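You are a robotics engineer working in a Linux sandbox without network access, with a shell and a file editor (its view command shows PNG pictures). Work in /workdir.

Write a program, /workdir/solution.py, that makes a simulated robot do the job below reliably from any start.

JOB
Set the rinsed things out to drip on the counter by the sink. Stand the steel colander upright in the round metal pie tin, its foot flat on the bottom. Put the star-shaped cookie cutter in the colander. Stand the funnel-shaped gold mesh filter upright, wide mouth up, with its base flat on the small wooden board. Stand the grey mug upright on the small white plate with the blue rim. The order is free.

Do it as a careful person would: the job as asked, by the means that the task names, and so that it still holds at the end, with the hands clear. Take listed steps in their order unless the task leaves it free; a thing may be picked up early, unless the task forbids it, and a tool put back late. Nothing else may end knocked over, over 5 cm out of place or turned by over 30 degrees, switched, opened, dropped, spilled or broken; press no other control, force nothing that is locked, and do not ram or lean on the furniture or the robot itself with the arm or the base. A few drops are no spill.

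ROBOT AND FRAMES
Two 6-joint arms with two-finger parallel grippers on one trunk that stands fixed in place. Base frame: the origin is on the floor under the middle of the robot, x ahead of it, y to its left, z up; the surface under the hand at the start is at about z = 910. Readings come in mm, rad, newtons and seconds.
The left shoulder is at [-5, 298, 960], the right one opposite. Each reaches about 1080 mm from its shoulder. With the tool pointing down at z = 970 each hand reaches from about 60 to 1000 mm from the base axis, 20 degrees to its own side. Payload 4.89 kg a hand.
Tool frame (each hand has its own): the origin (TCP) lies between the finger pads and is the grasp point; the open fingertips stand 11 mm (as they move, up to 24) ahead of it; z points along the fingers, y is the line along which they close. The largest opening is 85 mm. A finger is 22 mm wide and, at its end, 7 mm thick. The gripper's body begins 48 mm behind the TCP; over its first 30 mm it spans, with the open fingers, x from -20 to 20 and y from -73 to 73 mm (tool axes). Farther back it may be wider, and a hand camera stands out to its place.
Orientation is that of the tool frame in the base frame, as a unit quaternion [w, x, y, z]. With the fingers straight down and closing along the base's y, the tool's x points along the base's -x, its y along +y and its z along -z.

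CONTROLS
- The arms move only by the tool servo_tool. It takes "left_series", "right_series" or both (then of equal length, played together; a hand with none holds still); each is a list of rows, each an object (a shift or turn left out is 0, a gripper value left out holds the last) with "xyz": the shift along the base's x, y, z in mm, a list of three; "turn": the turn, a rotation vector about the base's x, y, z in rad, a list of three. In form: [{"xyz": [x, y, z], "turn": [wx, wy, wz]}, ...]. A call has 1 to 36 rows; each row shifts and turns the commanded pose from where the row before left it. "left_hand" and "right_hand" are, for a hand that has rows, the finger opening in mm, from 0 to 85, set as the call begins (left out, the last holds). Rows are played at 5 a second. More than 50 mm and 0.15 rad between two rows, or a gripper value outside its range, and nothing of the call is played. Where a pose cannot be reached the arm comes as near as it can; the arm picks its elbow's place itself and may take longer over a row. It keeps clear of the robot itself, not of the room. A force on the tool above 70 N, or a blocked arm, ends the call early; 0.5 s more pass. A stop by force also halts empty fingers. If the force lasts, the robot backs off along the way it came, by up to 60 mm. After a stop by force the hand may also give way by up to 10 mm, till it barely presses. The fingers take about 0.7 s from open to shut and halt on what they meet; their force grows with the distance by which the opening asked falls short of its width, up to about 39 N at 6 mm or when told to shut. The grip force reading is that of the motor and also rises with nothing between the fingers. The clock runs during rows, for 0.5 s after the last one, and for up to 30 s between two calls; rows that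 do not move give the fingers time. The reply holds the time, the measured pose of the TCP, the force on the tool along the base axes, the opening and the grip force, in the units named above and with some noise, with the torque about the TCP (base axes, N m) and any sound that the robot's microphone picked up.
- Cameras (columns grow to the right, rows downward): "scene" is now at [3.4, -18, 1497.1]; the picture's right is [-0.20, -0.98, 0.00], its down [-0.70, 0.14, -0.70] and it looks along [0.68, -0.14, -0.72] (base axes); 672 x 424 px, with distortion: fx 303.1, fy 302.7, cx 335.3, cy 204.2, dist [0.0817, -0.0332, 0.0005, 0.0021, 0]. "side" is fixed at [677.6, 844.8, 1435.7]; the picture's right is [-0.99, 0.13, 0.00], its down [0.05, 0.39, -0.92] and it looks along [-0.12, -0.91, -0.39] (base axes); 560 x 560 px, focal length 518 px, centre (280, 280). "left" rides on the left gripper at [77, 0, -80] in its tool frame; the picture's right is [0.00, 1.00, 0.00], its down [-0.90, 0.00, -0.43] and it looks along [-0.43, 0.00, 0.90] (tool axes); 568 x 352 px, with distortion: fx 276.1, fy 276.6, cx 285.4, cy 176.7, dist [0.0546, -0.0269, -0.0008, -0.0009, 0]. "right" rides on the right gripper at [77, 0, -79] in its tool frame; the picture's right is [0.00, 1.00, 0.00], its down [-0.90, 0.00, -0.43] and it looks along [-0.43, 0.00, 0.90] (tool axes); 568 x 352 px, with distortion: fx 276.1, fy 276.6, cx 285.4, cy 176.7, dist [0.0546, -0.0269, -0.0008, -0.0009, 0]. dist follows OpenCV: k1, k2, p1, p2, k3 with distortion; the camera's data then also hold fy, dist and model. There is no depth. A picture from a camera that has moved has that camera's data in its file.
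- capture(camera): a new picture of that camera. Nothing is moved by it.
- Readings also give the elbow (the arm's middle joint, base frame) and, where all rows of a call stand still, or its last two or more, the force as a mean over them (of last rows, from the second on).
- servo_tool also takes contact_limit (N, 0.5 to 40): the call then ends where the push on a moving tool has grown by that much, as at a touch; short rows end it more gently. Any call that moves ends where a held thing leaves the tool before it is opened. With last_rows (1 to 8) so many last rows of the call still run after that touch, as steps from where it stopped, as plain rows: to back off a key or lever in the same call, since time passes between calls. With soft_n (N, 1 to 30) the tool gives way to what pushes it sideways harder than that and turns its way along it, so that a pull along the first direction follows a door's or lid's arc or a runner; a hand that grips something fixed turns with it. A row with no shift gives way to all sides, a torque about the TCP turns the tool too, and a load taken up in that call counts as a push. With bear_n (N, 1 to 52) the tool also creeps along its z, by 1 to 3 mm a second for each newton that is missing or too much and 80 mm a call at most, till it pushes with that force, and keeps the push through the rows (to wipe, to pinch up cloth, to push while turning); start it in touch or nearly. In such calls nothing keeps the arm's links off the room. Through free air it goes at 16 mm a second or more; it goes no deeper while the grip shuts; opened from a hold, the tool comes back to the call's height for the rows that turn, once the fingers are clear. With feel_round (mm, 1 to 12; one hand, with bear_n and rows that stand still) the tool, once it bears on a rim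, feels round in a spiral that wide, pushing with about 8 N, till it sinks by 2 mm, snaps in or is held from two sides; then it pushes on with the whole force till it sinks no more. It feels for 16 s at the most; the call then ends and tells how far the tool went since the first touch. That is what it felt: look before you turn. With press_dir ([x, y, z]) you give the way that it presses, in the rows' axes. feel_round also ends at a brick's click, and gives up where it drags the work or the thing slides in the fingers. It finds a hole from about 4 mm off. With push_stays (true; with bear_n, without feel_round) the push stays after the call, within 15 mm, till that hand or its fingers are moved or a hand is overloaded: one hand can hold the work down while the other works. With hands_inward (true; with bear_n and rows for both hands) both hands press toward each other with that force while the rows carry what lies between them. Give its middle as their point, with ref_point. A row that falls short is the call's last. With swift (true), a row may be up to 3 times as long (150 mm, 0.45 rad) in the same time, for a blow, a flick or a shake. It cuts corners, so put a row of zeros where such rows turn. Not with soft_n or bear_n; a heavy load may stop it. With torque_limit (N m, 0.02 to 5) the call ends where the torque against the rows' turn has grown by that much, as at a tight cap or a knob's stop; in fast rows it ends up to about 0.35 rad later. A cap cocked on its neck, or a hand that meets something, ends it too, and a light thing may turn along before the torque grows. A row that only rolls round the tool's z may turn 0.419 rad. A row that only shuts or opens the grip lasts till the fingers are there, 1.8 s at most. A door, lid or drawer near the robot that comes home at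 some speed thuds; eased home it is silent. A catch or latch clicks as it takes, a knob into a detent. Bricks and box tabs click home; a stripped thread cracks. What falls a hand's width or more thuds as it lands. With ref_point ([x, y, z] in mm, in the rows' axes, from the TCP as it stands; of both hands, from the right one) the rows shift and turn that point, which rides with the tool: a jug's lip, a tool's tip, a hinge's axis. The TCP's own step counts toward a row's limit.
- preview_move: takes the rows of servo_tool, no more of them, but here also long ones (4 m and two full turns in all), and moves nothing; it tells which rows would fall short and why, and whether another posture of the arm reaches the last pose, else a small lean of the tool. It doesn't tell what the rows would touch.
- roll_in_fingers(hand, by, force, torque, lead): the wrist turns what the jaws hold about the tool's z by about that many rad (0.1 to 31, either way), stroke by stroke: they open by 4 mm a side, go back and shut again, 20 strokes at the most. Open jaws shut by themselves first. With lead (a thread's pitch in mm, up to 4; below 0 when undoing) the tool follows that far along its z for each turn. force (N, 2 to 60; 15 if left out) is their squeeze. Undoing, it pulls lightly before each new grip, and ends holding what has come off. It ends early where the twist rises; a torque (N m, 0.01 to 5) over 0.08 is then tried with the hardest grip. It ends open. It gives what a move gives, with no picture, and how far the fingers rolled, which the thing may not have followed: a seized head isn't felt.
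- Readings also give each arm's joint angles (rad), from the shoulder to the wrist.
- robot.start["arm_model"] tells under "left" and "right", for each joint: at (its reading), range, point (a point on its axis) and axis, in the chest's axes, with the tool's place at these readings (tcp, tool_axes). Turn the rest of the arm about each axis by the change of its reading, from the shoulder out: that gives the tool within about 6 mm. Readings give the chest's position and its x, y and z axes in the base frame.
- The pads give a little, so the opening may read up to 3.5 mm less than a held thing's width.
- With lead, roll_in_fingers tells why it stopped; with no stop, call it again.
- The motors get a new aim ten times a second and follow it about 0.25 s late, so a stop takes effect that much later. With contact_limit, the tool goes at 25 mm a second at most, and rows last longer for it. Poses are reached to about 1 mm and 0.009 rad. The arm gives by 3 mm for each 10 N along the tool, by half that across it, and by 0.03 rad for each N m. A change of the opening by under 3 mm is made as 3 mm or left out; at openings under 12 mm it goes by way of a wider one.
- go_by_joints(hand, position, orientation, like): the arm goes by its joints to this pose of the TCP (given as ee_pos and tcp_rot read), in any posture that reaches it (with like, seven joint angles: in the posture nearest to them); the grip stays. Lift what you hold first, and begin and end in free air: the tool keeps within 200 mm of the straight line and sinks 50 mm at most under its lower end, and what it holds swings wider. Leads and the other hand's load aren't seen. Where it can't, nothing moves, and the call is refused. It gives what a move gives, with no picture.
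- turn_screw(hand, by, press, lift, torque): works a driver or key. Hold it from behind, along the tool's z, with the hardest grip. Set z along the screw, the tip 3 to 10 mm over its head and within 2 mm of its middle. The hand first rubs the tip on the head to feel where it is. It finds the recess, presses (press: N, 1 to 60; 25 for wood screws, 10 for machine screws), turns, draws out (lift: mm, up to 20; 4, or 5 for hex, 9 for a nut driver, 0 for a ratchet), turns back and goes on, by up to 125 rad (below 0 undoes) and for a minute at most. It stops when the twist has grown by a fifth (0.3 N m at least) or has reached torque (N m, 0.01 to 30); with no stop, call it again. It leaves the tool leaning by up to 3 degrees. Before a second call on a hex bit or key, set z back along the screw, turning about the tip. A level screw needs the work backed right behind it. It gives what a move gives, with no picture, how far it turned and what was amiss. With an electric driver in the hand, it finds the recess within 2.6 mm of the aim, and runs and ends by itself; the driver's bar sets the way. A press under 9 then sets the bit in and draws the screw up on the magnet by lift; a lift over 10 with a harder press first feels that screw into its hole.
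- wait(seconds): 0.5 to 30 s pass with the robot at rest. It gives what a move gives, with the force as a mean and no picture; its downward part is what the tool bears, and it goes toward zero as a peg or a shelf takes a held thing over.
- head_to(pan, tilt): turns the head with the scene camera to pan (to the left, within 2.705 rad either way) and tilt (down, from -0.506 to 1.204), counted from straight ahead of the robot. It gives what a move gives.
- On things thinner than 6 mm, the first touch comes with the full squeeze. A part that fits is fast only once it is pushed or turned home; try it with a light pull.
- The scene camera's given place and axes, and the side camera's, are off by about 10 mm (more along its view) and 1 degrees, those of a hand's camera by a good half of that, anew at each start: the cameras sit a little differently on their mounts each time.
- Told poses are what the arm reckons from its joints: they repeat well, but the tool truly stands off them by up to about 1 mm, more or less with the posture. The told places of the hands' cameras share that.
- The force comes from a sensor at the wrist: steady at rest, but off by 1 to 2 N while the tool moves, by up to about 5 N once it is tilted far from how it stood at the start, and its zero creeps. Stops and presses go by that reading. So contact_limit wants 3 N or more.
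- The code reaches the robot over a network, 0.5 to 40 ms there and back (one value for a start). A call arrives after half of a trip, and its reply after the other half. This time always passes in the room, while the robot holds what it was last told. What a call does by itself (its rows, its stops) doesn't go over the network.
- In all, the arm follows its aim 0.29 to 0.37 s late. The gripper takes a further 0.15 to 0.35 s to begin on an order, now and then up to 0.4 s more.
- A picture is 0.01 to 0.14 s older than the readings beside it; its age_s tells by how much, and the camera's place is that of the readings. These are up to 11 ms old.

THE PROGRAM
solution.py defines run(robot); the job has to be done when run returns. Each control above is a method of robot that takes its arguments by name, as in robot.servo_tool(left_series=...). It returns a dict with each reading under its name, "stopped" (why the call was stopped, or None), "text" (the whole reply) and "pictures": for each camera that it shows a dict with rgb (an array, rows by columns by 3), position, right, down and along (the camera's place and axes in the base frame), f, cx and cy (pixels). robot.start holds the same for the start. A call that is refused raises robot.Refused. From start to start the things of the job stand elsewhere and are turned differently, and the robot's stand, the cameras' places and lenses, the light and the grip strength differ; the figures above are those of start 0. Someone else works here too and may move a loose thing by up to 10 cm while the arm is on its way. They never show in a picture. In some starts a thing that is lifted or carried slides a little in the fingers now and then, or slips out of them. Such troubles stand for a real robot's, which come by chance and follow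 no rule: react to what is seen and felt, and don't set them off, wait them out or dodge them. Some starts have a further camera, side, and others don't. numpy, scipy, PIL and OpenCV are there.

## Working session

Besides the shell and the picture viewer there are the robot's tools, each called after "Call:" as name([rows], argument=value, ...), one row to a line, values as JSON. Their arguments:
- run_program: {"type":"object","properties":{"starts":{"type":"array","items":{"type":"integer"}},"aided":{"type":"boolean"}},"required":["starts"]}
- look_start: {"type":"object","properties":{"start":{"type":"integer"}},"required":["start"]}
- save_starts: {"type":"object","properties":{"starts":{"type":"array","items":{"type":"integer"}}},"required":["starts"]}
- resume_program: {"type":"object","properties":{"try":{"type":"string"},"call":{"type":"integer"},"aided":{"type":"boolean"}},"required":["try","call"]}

Start 0 reads:
t: 0.0
left_ee_pos: [374.6, 101.4, 1253.1]
left_tcp_rot: [0.0, 0.0, 1.0, 0.0]
left_contact_force: [0.0, 0.0, 0.0]
left_wrist_torque: [0.0, 0.0, 0.0]
left_width: 85.3
left_finger_force: 0.0
left_joint angles: [0.487, -0.113, 0.0, 1.393, 1.279, 1.571, 0.487]
left_elbow: [13.9, 436.0, 1382.2]
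right_ee_pos: [388.6, -270.4, 1308.9]
right_tcp_rot: [-0.001, -0.001, 1.0, 0.0]
right_contact_force: [0.0, 0.0, 0.0]
right_wrist_torque: [0.0, 0.0, 0.0]
right_width: 85.3
right_finger_force: 0.0
right_joint angles: [0.047, -0.267, 0.0, 1.358, 1.089, 1.571, 0.045]
right_elbow: [-52.0, -417.9, 1370.0]
chest position: [0.2, 0.0, 960.0]
chest axes: [[1.0, 0.0, 0.0], [0.0, 1.0, 0.0], [0.0, 0.0, 1.0]]
head pan, tilt: [-0.197, 0.799]
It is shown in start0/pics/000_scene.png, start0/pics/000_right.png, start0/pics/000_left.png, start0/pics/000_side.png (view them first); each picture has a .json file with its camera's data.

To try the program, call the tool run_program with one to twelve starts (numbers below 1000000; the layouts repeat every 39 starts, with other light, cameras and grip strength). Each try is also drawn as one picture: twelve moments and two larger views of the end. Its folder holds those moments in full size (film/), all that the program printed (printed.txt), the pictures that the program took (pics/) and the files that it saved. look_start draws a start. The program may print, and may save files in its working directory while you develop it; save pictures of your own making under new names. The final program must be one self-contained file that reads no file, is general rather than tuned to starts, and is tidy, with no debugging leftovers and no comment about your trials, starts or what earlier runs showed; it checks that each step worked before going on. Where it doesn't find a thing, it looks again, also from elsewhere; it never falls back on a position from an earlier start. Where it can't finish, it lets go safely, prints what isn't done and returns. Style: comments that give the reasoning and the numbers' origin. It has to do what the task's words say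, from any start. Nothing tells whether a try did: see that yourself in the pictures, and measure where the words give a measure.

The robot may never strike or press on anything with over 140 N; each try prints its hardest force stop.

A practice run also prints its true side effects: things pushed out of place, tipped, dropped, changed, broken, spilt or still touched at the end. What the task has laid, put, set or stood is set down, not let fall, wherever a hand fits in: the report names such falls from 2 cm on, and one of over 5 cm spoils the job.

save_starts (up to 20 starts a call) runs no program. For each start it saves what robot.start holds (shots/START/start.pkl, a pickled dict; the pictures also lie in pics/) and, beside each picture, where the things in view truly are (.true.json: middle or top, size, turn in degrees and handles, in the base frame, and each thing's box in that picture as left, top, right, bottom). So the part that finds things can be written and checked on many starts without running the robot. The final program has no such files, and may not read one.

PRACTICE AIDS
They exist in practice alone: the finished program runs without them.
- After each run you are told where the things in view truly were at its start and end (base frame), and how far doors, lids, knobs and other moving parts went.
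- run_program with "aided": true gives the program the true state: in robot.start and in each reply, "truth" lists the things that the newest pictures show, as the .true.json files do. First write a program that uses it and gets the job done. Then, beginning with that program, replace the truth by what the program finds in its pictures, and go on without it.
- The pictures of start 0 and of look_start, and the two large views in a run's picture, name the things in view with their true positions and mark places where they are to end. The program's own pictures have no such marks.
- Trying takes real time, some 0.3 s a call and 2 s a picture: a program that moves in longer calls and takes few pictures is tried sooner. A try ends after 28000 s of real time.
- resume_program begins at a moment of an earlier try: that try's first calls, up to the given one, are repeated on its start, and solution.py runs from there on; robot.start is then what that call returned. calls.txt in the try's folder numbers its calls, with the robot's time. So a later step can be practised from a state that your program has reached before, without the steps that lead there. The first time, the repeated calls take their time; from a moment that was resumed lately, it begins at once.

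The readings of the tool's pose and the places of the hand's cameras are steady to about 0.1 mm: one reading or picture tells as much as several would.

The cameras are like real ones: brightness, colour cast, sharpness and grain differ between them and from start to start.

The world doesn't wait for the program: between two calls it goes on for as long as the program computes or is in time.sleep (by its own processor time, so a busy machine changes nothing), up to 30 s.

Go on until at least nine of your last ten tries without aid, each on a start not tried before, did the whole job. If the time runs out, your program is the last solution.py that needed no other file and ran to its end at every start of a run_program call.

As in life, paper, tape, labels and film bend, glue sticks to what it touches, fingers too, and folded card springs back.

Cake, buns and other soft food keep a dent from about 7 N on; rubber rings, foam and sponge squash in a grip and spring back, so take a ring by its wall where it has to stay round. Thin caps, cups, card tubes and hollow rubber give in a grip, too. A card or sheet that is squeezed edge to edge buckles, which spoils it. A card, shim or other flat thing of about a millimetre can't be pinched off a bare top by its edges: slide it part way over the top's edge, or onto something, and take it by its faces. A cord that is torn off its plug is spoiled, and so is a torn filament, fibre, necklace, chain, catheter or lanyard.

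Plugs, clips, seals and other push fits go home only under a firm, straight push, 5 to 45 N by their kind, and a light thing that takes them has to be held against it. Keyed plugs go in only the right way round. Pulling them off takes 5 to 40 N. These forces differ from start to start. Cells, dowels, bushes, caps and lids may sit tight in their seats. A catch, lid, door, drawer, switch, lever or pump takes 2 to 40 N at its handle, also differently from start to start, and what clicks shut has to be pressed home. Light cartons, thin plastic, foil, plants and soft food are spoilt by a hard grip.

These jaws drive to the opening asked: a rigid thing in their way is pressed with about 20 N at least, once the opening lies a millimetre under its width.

```bash
cd /workdir; ls -laR . | head -50; nproc; free -g; python3 -c "import cv2, scipy, numpy; print(cv2.__version__, scipy.__version__, numpy.__version__)"; pip list 2>/dev/null | head -80
```

```text
.:
total 16
drwxr-xr-x  4 agent agent 4096 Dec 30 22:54 .
drwxr-xr-x 22 root  root  4096 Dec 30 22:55 ..
drwxr-xr-x  2 agent agent 4096 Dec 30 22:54 pics
drwxr-xr-x  3 agent agent 4096 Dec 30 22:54 start0

./pics:
total 8
drwxr-xr-x 2 agent agent 4096 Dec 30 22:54 .
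drwxr-xr-x 4 agent agent 4096 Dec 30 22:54 ..

./start0:
total 12
drwxr-xr-x 3 agent agent 4096 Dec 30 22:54 .
drwxr-xr-x 4 agent agent 4096 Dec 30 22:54 ..
drwxr-xr-x 2 agent agent 4096 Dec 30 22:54 pics

./start0/pics:
total 1392
drwxr-xr-x 2 agent agent   4096 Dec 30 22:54 .
drwxr-xr-x 3 agent agent   4096 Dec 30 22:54 ..
-rw-r--r-- 1 agent agent    274 Jan  1  1970 000_left.json
-rw-r--r-- 1 agent agent 263370 Jan  1  1970 000_left.png
-rw-r--r-- 1 agent agent    276 Jan  1  1970 000_right.json
-rw-r--r-- 1 agent agent 261834 Jan  1  1970 000_right.png
-rw-r--r-- 1 agent agent    272 Jan  1  1970 000_scene.json
-rw-r--r-- 1 agent agent 372970 Jan  1  1970 000_scene.png
-rw-r--r-- 1 agent agent    196 Jan  1  1970 000_side.json
-rw-r--r-- 1 agent agent 491976 Jan  1  1970 000_side.png
2
               total        used        free      shared  buff/cache   available
Mem:               3           0           3           0           0           3
Swap:              0           0           0
4.12.0 1.16.1 2.3.5
```

View /workdir/start0/pics/000_scene.png

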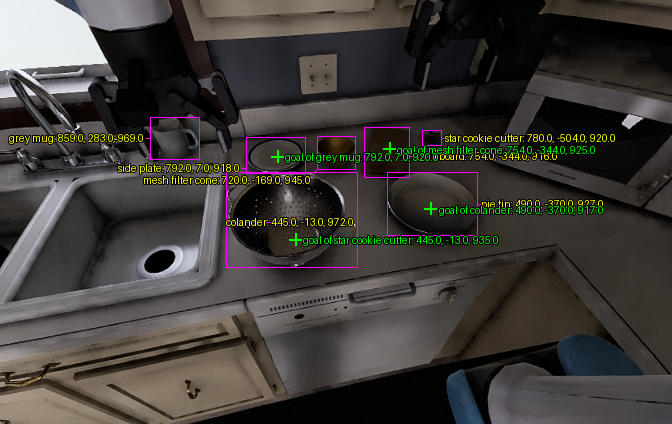

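View /workdir/start0/pics/000_right.png

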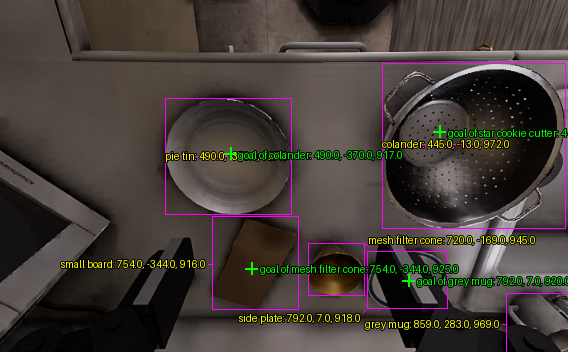

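View /workdir/start0/pics/000_left.png

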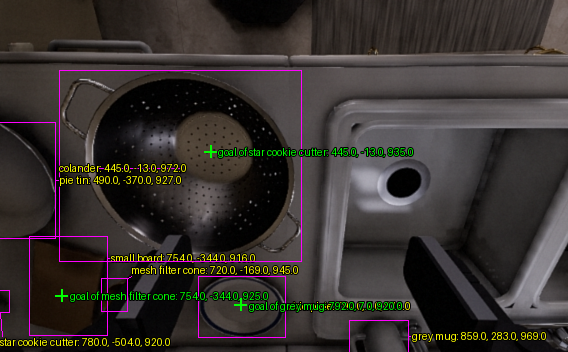

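View /workdir/start0/pics/000_side.png

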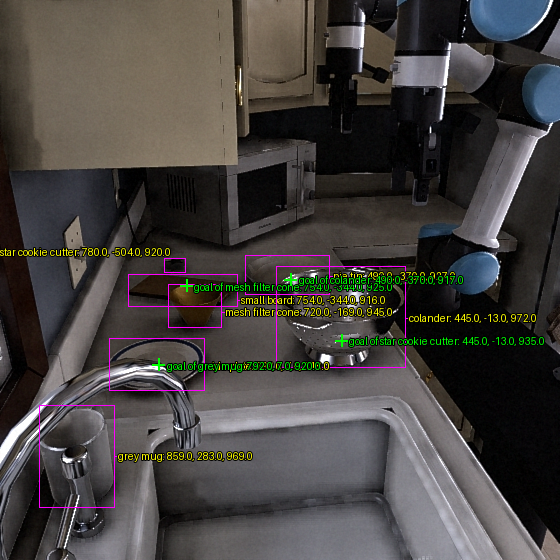

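Call:
save_starts(starts=[0,1,2,3,4,5,6,7,8,9,10,11,12,13,14,15,16,17,18,19])

```text
shots/0: start.pkl, pics/000_scene.true.json, pics/000_right.true.json, pics/000_left.true.json, pics/000_side.true.json
shots/1: start.pkl, pics/000_scene.true.json, pics/000_right.true.json, pics/000_left.true.json, pics/000_side.true.json
shots/2: start.pkl, pics/000_scene.true.json, pics/000_right.true.json, pics/000_left.true.json, pics/000_side.true.json
start 3: the simulator could not run this start; take another
shots/4: start.pkl, pics/000_scene.true.json, pics/000_right.true.json, pics/000_left.true.json, pics/000_side.true.json
shots/5: start.pkl, pics/000_scene.true.json, pics/000_right.true.json, pics/000_left.true.json, pics/000_side.true.json
shots/6: start.pkl, pics/000_scene.true.json, pics/000_right.true.json, pics/000_left.true.json, pics/000_side.true.json
shots/7: start.pkl, pics/000_scene.true.json, pics/000_right.true.json, pics/000_left.true.json, pics/000_side.true.json
shots/8: start.pkl, pics/000_scene.true.json, pics/000_right.true.json, pics/000_left.true.json, pics/000_side.true.json
shots/9: start.pkl, pics/000_scene.true.json, pics/000_right.true.json, pics/000_left.true.json, pics/000_side.true.json
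shots/10: start.pkl, pics/000_scene.true.json, pics/000_right.true.json, pics/000_left.true.json, pics/000_side.true.json
shots/11: start.pkl, pics/000_scene.true.json, pics/000_right.true.json, pics/000_left.true.json, pics/000_side.true.json
shots/12: start.pkl, pics/000_scene.true.json, pics/000_right.true.json, pics/000_left.true.json, pics/000_side.true.json
shots/13: start.pkl, pics/000_scene.true.json, pics/000_right.true.json, pics/000_left.true.json, pics/000_side.true.json
shots/14: start.pkl, pics/000_scene.true.json, pics/000_right.true.json, pics/000_left.true.json, pics/000_side.true.json
shots/15: start.pkl, pics/000_scene.true.json, pics/000_right.true.json, pics/000_left.true.json, pics/000_side.true.json
shots/16: start.pkl, pics/000_scene.true.json, pics/000_right.true.json, pics/000_left.true.json, pics/000_side.true.json
shots/17: start.pkl, pics/000_scene.true.json, pics/000_right.true.json, pics/000_left.true.json, pics/000_side.true.json
shots/18: start.pkl, pics/000_scene.true.json, pics/000_right.true.json, pics/000_left.true.json, pics/000_side.true.json
shots/19: start.pkl, pics/000_scene.true.json, pics/000_right.true.json, pics/000_left.true.json, pics/000_side.true.json
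```

```bash
cd /workdir; cat start0/pics/*.json; which gcc g++ cc; python3 -c "import torch" ; python3 -c "import sklearn"; python3 -c "import matplotlib"; python3 --version; python3 -c "
import pkgutil; print(sorted(m.name for m in pkgutil.iter_modules() if 'site-packages' in str(m.module_finder) or 'dist-packages' in str(m.module_finder)))"
```

```text
{"position": [297.1, 101.8, 1334.3], "right": [0.0013, 1.0, -0.001], "down": [0.9021, -0.0007, 0.4315], "along": [0.4315, -0.0014, -0.9021], "f": 276.1, "cx": 285.4, "cy": 176.7, "fy": 276.6, "dist": [0.0546, -0.0269, -0.0008, -0.0009, 0], "model": "radial", "age_s": 0.042}{"position": [311.8, -271.1, 1388.4], "right": [-0.0004, 1.0, -0.0008], "down": [0.9029, 0.0007, 0.4298], "along": [0.4298, -0.0006, -0.9029], "f": 276.1, "cx": 285.4, "cy": 176.7, "fy": 276.6, "dist": [0.0546, -0.0269, -0.0008, -0.0009, 0], "model": "radial", "age_s": 0.033}{"position": [3.4, -18.0, 1497.1], "right": [-0.1966, -0.9805, 0.0], "down": [-0.7034, 0.141, -0.6967], "along": [0.6831, -0.1369, -0.7174], "f": 303.1, "cx": 335.3, "cy": 204.2, "fy": 302.7, "dist": [0.0817, -0.0332, 0.0005, 0.0021, 0], "model": "radial", "age_s": 0.035}{"position": [677.6, 844.8, 1435.7], "right": [-0.9916, 0.1293, 0.0], "down": [0.0506, 0.3876, -0.9204], "along": [-0.1191, -0.9127, -0.3909], "f": 517.9, "cx": 280.0, "cy": 280.0, "age_s": 0.047}Python 3.13.15
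['OpenGL', 'PIL', 'absl', 'etils', 'fsspec', 'glfw', 'importlib_resources', 'mujoco', 'numpy', 'scipy', 'typing_extensions', 'zipp']which: no gcc in (/usr/local/sbin:/usr/local/bin:/usr/sbin:/usr/bin:/sbin:/bin)
which: no g++ in (/usr/local/sbin:/usr/local/bin:/usr/sbin:/usr/bin:/sbin:/bin)
which: no cc in (/usr/local/sbin:/usr/local/bin:/usr/sbin:/usr/bin:/sbin:/bin)
Traceback (most recent call last):
  File "<string>", line 1, in <module>
    import torch
ModuleNotFoundError: No module named 'torch'
Traceback (most recent call last):
  File "<string>", line 1, in <module>
    import sklearn
ModuleNotFoundError: No module named 'sklearn'
Traceback (most recent call last):
  File "<string>", line 1, in <module>
    import matplotlib
ModuleNotFoundError: No module named 'matplotlib'
```

Call:
save_starts(starts=[20,21,22,23,24,25,26,27,28,29,30,31,32,33,34,35,36,37,38,39])

```text
shots/20: start.pkl, pics/000_scene.true.json, pics/000_right.true.json, pics/000_left.true.json, pics/000_side.true.json
shots/21: start.pkl, pics/000_scene.true.json, pics/000_right.true.json, pics/000_left.true.json, pics/000_side.true.json
shots/22: start.pkl, pics/000_scene.true.json, pics/000_right.true.json, pics/000_left.true.json, pics/000_side.true.json
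shots/23: start.pkl, pics/000_scene.true.json, pics/000_right.true.json, pics/000_left.true.json, pics/000_side.true.json
shots/24: start.pkl, pics/000_scene.true.json, pics/000_right.true.json, pics/000_left.true.json, pics/000_side.true.json
shots/25: start.pkl, pics/000_scene.true.json, pics/000_right.true.json, pics/000_left.true.json, pics/000_side.true.json
shots/26: start.pkl, pics/000_scene.true.json, pics/000_right.true.json, pics/000_left.true.json, pics/000_side.true.json
shots/27: start.pkl, pics/000_scene.true.json, pics/000_right.true.json, pics/000_left.true.json, pics/000_side.true.json
shots/28: start.pkl, pics/000_scene.true.json, pics/000_right.true.json, pics/000_left.true.json, pics/000_side.true.json
shots/29: start.pkl, pics/000_scene.true.json, pics/000_right.true.json, pics/000_left.true.json, pics/000_side.true.json
shots/30: start.pkl, pics/000_scene.true.json, pics/000_right.true.json, pics/000_left.true.json, pics/000_side.true.json
shots/31: start.pkl, pics/000_scene.true.json, pics/000_right.true.json, pics/000_left.true.json, pics/000_side.true.json
shots/32: start.pkl, pics/000_scene.true.json, pics/000_right.true.json, pics/000_left.true.json, pics/000_side.true.json
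shots/33: start.pkl, pics/000_scene.true.json, pics/000_right.true.json, pics/000_left.true.json, pics/000_side.true.json
shots/34: start.pkl, pics/000_scene.true.json, pics/000_right.true.json, pics/000_left.true.json, pics/000_side.true.json
shots/35: start.pkl, pics/000_scene.true.json, pics/000_right.true.json, pics/000_left.true.json, pics/000_side.true.json
shots/36: start.pkl, pics/000_scene.true.json, pics/000_right.true.json, pics/000_left.true.json, pics/000_side.true.json
shots/37: start.pkl, pics/000_scene.true.json, pics/000_right.true.json, pics/000_left.true.json, pics/000_side.true.json
shots/38: start.pkl, pics/000_scene.true.json, pics/000_right.true.json, pics/000_left.true.json, pics/000_side.true.json
shots/39: start.pkl, pics/000_scene.true.json, pics/000_right.true.json, pics/000_left.true.json, pics/000_side.true.json
```

```bash
cd /workdir; ls shots/0 shots/0/pics; cat shots/0/pics/000_scene.true.json; python3 -c "
import pickle
s=pickle.load(open('shots/0/start.pkl','rb'))
for k,v in s.items():
    if k=='pictures':
        for c,p in v.items(): print(c,{a:(b.shape if hasattr(b,'shape') else b) for a,b in p.items()})
    else: print(k,':',v)
"
```

```text
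shots/0:
pics
start.pkl

shots/0/pics:
000_left.json
000_left.png
000_left.true.json
000_right.json
000_right.png
000_right.true.json
000_scene.json
000_scene.png
000_scene.true.json
000_side.json
000_side.png
000_side.true.json
{"time_s": 0.0, "things": [{"name": "mesh filter cone", "centre": [720.0, -169.0, 945.0], "size": [112.0, 107.0, 69.0], "yaw": -91.0, "tilt": 0, "foot_top_z": [910.0, 979.0], "box": [317, 136, 355, 169]}, {"name": "small board", "centre": [754.0, -344.0, 916.0], "size": [120.0, 240.0, 12.0], "yaw": 67.0, "tilt": 0, "foot_top_z": [910.0, 922.0], "box": [364, 127, 409, 177]}, {"name": "colander", "centre": [445.0, -13.0, 972.0], "size": [300.0, 236.0, 125.0], "yaw": 51.0, "tilt": 0, "foot_top_z": [910.0, 1035.0], "handles": [[537.0, 102.0, 1031.0], [353.0, -128.0, 1031.0]], "box": [226, 172, 357, 267]}, {"name": "pie tin", "centre": [490.0, -370.0, 927.0], "size": [220.0, 209.0, 34.0], "yaw": -90.0, "tilt": 0, "foot_top_z": [910.0, 944.0], "box": [387, 172, 477, 235]}, {"name": "star cookie cutter", "centre": [780.0, -504.0, 920.0], "size": [55.0, 58.0, 20.0], "yaw": 143.0, "tilt": 0, "foot_top_z": [910.0, 930.0], "box": [422, 130, 441, 145]}, {"name": "grey mug", "centre": [859.0, 283.0, 969.0], "size": [117.0, 78.0, 95.0], "yaw": -103.0, "tilt": 0, "foot_top_z": [921.0, 1016.0], "handles": [[847.0, 233.0, 975.0]], "box": [150, 117, 199, 159]}, {"name": "side plate", "centre": [792.0, 7.0, 918.0], "size": [163.0, 163.0, 17.0], "yaw": -109.0, "tilt": 0, "foot_top_z": [910.0, 927.0], "box": [246, 137, 305, 173]}]}stopped : None
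text : t: 0.0
left_ee_pos: [374.6, 101.4, 1253.1]
left_tcp_rot: [0.0, 0.0, 1.0, 0.0]
left_contact_force: [0.0, 0.0, 0.0]
left_wrist_torque: [0.0, 0.0, 0.0]
left_width: 85.3
left_finger_force: 0.0
left_joint angles: [0.487, -0.113, 0.0, 1.393, 1.279, 1.571, 0.487]
left_elbow: [13.9, 436.0, 1382.2]
right_ee_pos: [388.6, -270.4, 1308.9]
right_tcp_rot: [-0.001, -0.001, 1.0, 0.0]
right_contact_force: [0.0, 0.0, 0.0]
right_wrist_torque: [0.0, 0.0, 0.0]
right_width: 85.3
right_finger_force: 0.0
right_joint angles: [0.047, -0.267, 0.0, 1.358, 1.089, 1.571, 0.045]
right_elbow: [-52.0, -417.9, 1370.0]
chest position: [0.2, 0.0, 960.0]
chest axes: [[1.0, 0.0, 0.0], [0.0, 1.0, 0.0], [0.0, 0.0, 1.0]]
head pan, tilt: [-0.197, 0.799]
t : 0.0
left_ee_pos : [374.6, 101.4, 1253.1]
left_tcp_rot : [0.0, 0.0, 1.0, 0.0]
left_contact_force : [0.0, 0.0, 0.0]
left_wrist_torque : [0.0, 0.0, 0.0]
left_width : 85.3
left_finger_force : 0.0
left_joint angles : [0.487, -0.113, 0.0, 1.393, 1.279, 1.571, 0.487]
left_elbow : [13.9, 436.0, 1382.2]
right_ee_pos : [388.6, -270.4, 1308.9]
right_tcp_rot : [-0.001, -0.001, 1.0, 0.0]
right_contact_force : [0.0, 0.0, 0.0]
right_wrist_torque : [0.0, 0.0, 0.0]
right_width : 85.3
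right_finger_force : 0.0
right_joint angles : [0.047, -0.267, 0.0, 1.358, 1.089, 1.571, 0.045]
right_elbow : [-52.0, -417.9, 1370.0]
chest position : [0.2, 0.0, 960.0]
chest axes : [[1.0, 0.0, 0.0], [0.0, 1.0, 0.0], [0.0, 0.0, 1.0]]
head pan, tilt : [-0.197, 0.799]
scene {'position': (3,), 'right': (3,), 'down': (3,), 'along': (3,), 'f': 303.1, 'cx': 335.3, 'cy': 204.2, 'fy': 302.7, 'dist': (5,), 'model': 'radial', 'age_s': 0.035, 'rgb': (424, 672, 3)}
right {'position': (3,), 'right': (3,), 'down': (3,), 'along': (3,), 'f': 276.1, 'cx': 285.4, 'cy': 176.7, 'fy': 276.6, 'dist': (5,), 'model': 'radial', 'age_s': 0.033, 'rgb': (352, 568, 3)}
left {'position': (3,), 'right': (3,), 'down': (3,), 'along': (3,), 'f': 276.1, 'cx': 285.4, 'cy': 176.7, 'fy': 276.6, 'dist': (5,), 'model': 'radial', 'age_s': 0.042, 'rgb': (352, 568, 3)}
side {'position': (3,), 'right': (3,), 'down': (3,), 'along': (3,), 'f': 517.9, 'cx': 280.0, 'cy': 280.0, 'age_s': 0.047, 'rgb': (560, 560, 3)}
arm_model : {'left': {'at': [0.48764, -0.11414, 0.0, 1.39277, 1.27933, 1.57062, 0.48712], 'range': [[-2.96706, 2.96706], [-1.65806, 1.95477], [0.0, 0.0], [0.03491, 2.86234], [-1.15192, 4.76475], [-2.96706, 2.96706], [-3.05433, 3.05433]], 'point': [[60.0, 420.0, 0.0], [-4.7, 298.1, 0.0], [-4.7, 298.1, 0.0], [14.0, 436.5, 422.2], [345.6, 260.6, 535.2], [286.1, 148.4, 535.2], [374.5, 101.5, 435.2]], 'axis': [[0.0, 0.0, -1.0], [0.4686, 0.8834, 0.0], [0.0, 0.0, 0.0], [0.4686, 0.8834, 0.0], [-0.4686, -0.8834, 0.0], [0.8834, -0.4686, 0.0008], [-0.0006, 0.0004, 1.0]], 'slides': [False, False, False, False, False, False, False], 'tcp': [374.6, 101.4, 293.2], 'tool_axes': [[-1.0, 0.0006, -0.0006], [0.0006, 1.0, -0.0004], [0.0006, -0.0004, -1.0]]}, 'right': {'at': [0.04677, -0.26669, 0.0, 1.35699, 1.08926, 1.5708, 0.04555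], 'range': [[-2.96706, 2.96706], [-1.65806, 1.95477], [0.0, 0.0], [0.03491, 2.86234], [-1.15192, 4.76475], [-2.96706, 2.96706], [-3.05433, 3.05433]], 'point': [[60.0, -420.0, 0.0], [53.5, -282.2, 0.0], [53.5, -282.2, 0.0], [-52.2, -418.3, 410.0], [295.1, -402.0, 591.1], [289.1, -275.1, 591.1], [388.9, -270.4, 491.0]], 'axis': [[0.0, 0.0, 1.0], [-0.0468, 0.9989, 0.0], [0.0, 0.0, 0.0], [-0.0468, 0.9989, 0.0], [0.0468, -0.9989, 0.0], [-0.9989, -0.0468, 0.0012], [-0.0012, 0.0, -1.0]], 'slides': [False, False, False, False, False, False, False], 'tcp': [388.7, -270.4, 349.0], 'tool_axes': [[-1.0, -0.0012, 0.0012], [-0.0012, 1.0, 0.0], [-0.0012, 0.0, -1.0]]}}
```

```bash
cd /workdir; mkdir -p dev; cat > dev/summ.py <<'E'
import pickle,json,glob,os
import numpy as np
for s in range(40):
    if not os.path.exists(f'shots/{s}/start.pkl'): continue
    T={}
    for f in glob.glob(f'shots/{s}/pics/*.true.json'):
        for t in json.load(open(f))['things']: T[t['name']]=t
    st=pickle.load(open(f'shots/{s}/start.pkl','rb'))
    print(s, ' | '.join(f"{n.split()[-1][:4]} {t['centre'][0]:.0f},{t['centre'][1]:.0f},{t['foot_top_z'][0]:.0f} y{t['yaw']:.0f}"+(f" T{t['tilt']}" if t['tilt'] else '') for n,t in sorted(T.items())))
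    print('     ', [ tuple(int(v) for v in t['size']) for n,t in sorted(T.items())], st['left_ee_pos'],st['right_ee_pos'],st['head pan, tilt'], st['chest position'], list(st['pictures']))
E
python3 dev/summ.py
```

```text
0 cola 445,-13,910 y51 | mug 859,283,921 y-103 | cone 720,-169,910 y-91 | tin 490,-370,910 y-90 | plat 792,7,910 y-109 | boar 754,-344,910 y67 | cutt 780,-504,910 y143
      [(300, 236, 125), (117, 78, 95), (112, 107, 69), (220, 209, 34), (163, 163, 17), (120, 240, 12), (55, 58, 20)] [374.6, 101.4, 1253.1] [388.6, -270.4, 1308.9] [-0.197, 0.799] [0.2, 0.0, 960.0] ['scene', 'right', 'left', 'side']
1 cola 523,-27,910 y-175 | mug 894,218,921 y110 | cone 856,-306,910 y20 | tin 514,-350,910 y170 | plat 810,17,910 y35 | boar 871,-542,910 y162 | cutt 691,-344,910 y168
      [(300, 236, 125), (117, 78, 95), (112, 107, 69), (220, 209, 34), (163, 163, 17), (120, 240, 12), (55, 58, 20)] [387.2, 26.6, 1251.9] [318.6, -221.8, 1338.2] [-0.094, 0.653] [-0.1, -0.2, 960.1] ['scene', 'right', 'left', 'side']
2 cola 488,68,910 y-3 | mug 894,222,921 y110 | cone 873,-148,910 y-88 | tin 505,-341,910 y14 | plat 802,43,910 y-92 | boar 779,-408,910 y12 | cutt 593,-545,910 y-148
      [(300, 236, 125), (117, 78, 95), (112, 107, 69), (220, 209, 34), (163, 163, 17), (120, 240, 12), (55, 58, 20)] [384.0, 56.0, 1225.4] [439.3, -348.7, 1279.6] [-0.042, 0.726] [-0.1, -0.1, 959.9] ['scene', 'right', 'left', 'side']
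4 cola 483,-63,910 y-170 | mug 844,167,921 y110 | cone 765,-266,910 y-85 | tin 517,-398,910 y67 | plat 798,-97,910 y-11 | boar 833,-549,910 y-166 | cutt 435,-596,910 y-151
      [(300, 236, 125), (117, 78, 95), (112, 107, 69), (220, 209, 34), (163, 163, 17), (120, 240, 12), (55, 58, 20)] [384.7, 51.9, 1225.4] [368.0, -299.6, 1324.9] [-0.337, 0.853] [0.1, -0.0, 960.0] ['scene', 'right', 'left', 'side']
5 cola 502,-53,910 y118 | mug 894,181,921 y110 | cone 750,-220,910 y-90 | tin 459,-478,910 y-175 | plat 871,-53,910 y-178 | boar 790,-460,910 y97 | cutt 862,-588,910 y19
      [(300, 236, 125), (117, 78, 95), (112, 107, 69), (220, 209, 34), (163, 163, 17), (120, 240, 12), (55, 58, 20)] [381.2, 70.9, 1226.1] [373.8, -291.2, 1303.3] [-0.127, 0.916] [-0.1, 0.1, 960.0] ['scene', 'right', 'left', 'side']
6 cola 500,-35,910 y110 | mug 895,280,921 y-140 | cone 750,-170,910 y-90 | tin 525,-362,910 y14 | plat 789,33,910 y-112 | boar 820,-362,910 y-60 | cutt 640,-533,910 y-90
      [(300, 236, 125), (117, 78, 95), (112, 107, 69), (220, 209, 34), (163, 163, 17), (120, 240, 12), (55, 58, 20)] [374.4, 101.3, 1305.2] [408.6, -240.5, 1286.6] [-0.199, 0.862] [-0.0, 0.1, 960.0] ['scene', 'right', 'left', 'side']Traceback (most recent call last):
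  File "/workdir/dev/summ.py", line 9, in <module>
    print(s, ' | '.join(f"{n.split()[-1][:4]} {t['centre'][0]:.0f},{t['centre'][1]:.0f},{t['foot_top_z'][0]:.0f} y{t['yaw']:.0f}"+(f" T{t['tilt']}" if t['tilt'] else '') for n,t in sorted(T.items())))
             ~~~~~~~~~~^^^^^^^^^^^^^^^^^^^^^^^^^^^^^^^^^^^^^^^^^^^^^^^^^^^^^^^^^^^^^^^^^^^^^^^^^^^^^^^^^^^^^^^^^^^^^^^^^^^^^^^^^^^^^^^^^^^^^^^^^^^^^^^^^^^^^^^^^^^^^^^^^^^^^^^^^^^^^^^^^^^^^^^^^^^^^^^^
  File "/workdir/dev/summ.py", line 9, in <genexpr>
    print(s, ' | '.join(f"{n.split()[-1][:4]} {t['centre'][0]:.0f},{t['centre'][1]:.0f},{t['foot_top_z'][0]:.0f} y{t['yaw']:.0f}"+(f" T{t['tilt']}" if t['tilt'] else '') for n,t in sorted(T.items())))
                                                                                         ~^^^^^^^^^^^^^^
KeyError: 'foot_top_z'
```

```bash
cd /workdir; cat > dev/mont.py <<'E'
import cv2,sys,numpy as np
def mont(files,out,cols=3,scale=1.0,labels=None):
    ims=[]
    for i,f in enumerate(files):
        im=cv2.imread(f) if isinstance(f,str) else f.copy()
        if scale!=1: im=cv2.resize(im,None,fx=scale,fy=scale,interpolation=cv2.INTER_AREA if scale<1 else cv2.INTER_CUBIC)
        l=labels[i] if labels else (f[-32:] if isinstance(f,str) else '')
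        cv2.putText(im,str(l),(4,14),0,0.45,(0,255,255),1)
        ims.append(im)
    h=max(i.shape[0] for i in ims); w=max(i.shape[1] for i in ims)
    rows=(len(ims)+cols-1)//cols
    M=np.zeros((rows*h,cols*w,3),np.uint8)
    for k,im in enumerate(ims): M[k//cols*h:k//cols*h+im.shape[0],k%cols*w:k%cols*w+im.shape[1]]=im
    cv2.imwrite(out,M)
if __name__=='__main__':
    mont(sys.argv[4:],sys.argv[1],int(sys.argv[2]),float(sys.argv[3]))
E
python3 dev/mont.py dev/m1.png 3 1 shots/{0,1,2,4,5,6,7,8,9}/pics/000_scene.png
```

```text
(no output)
```

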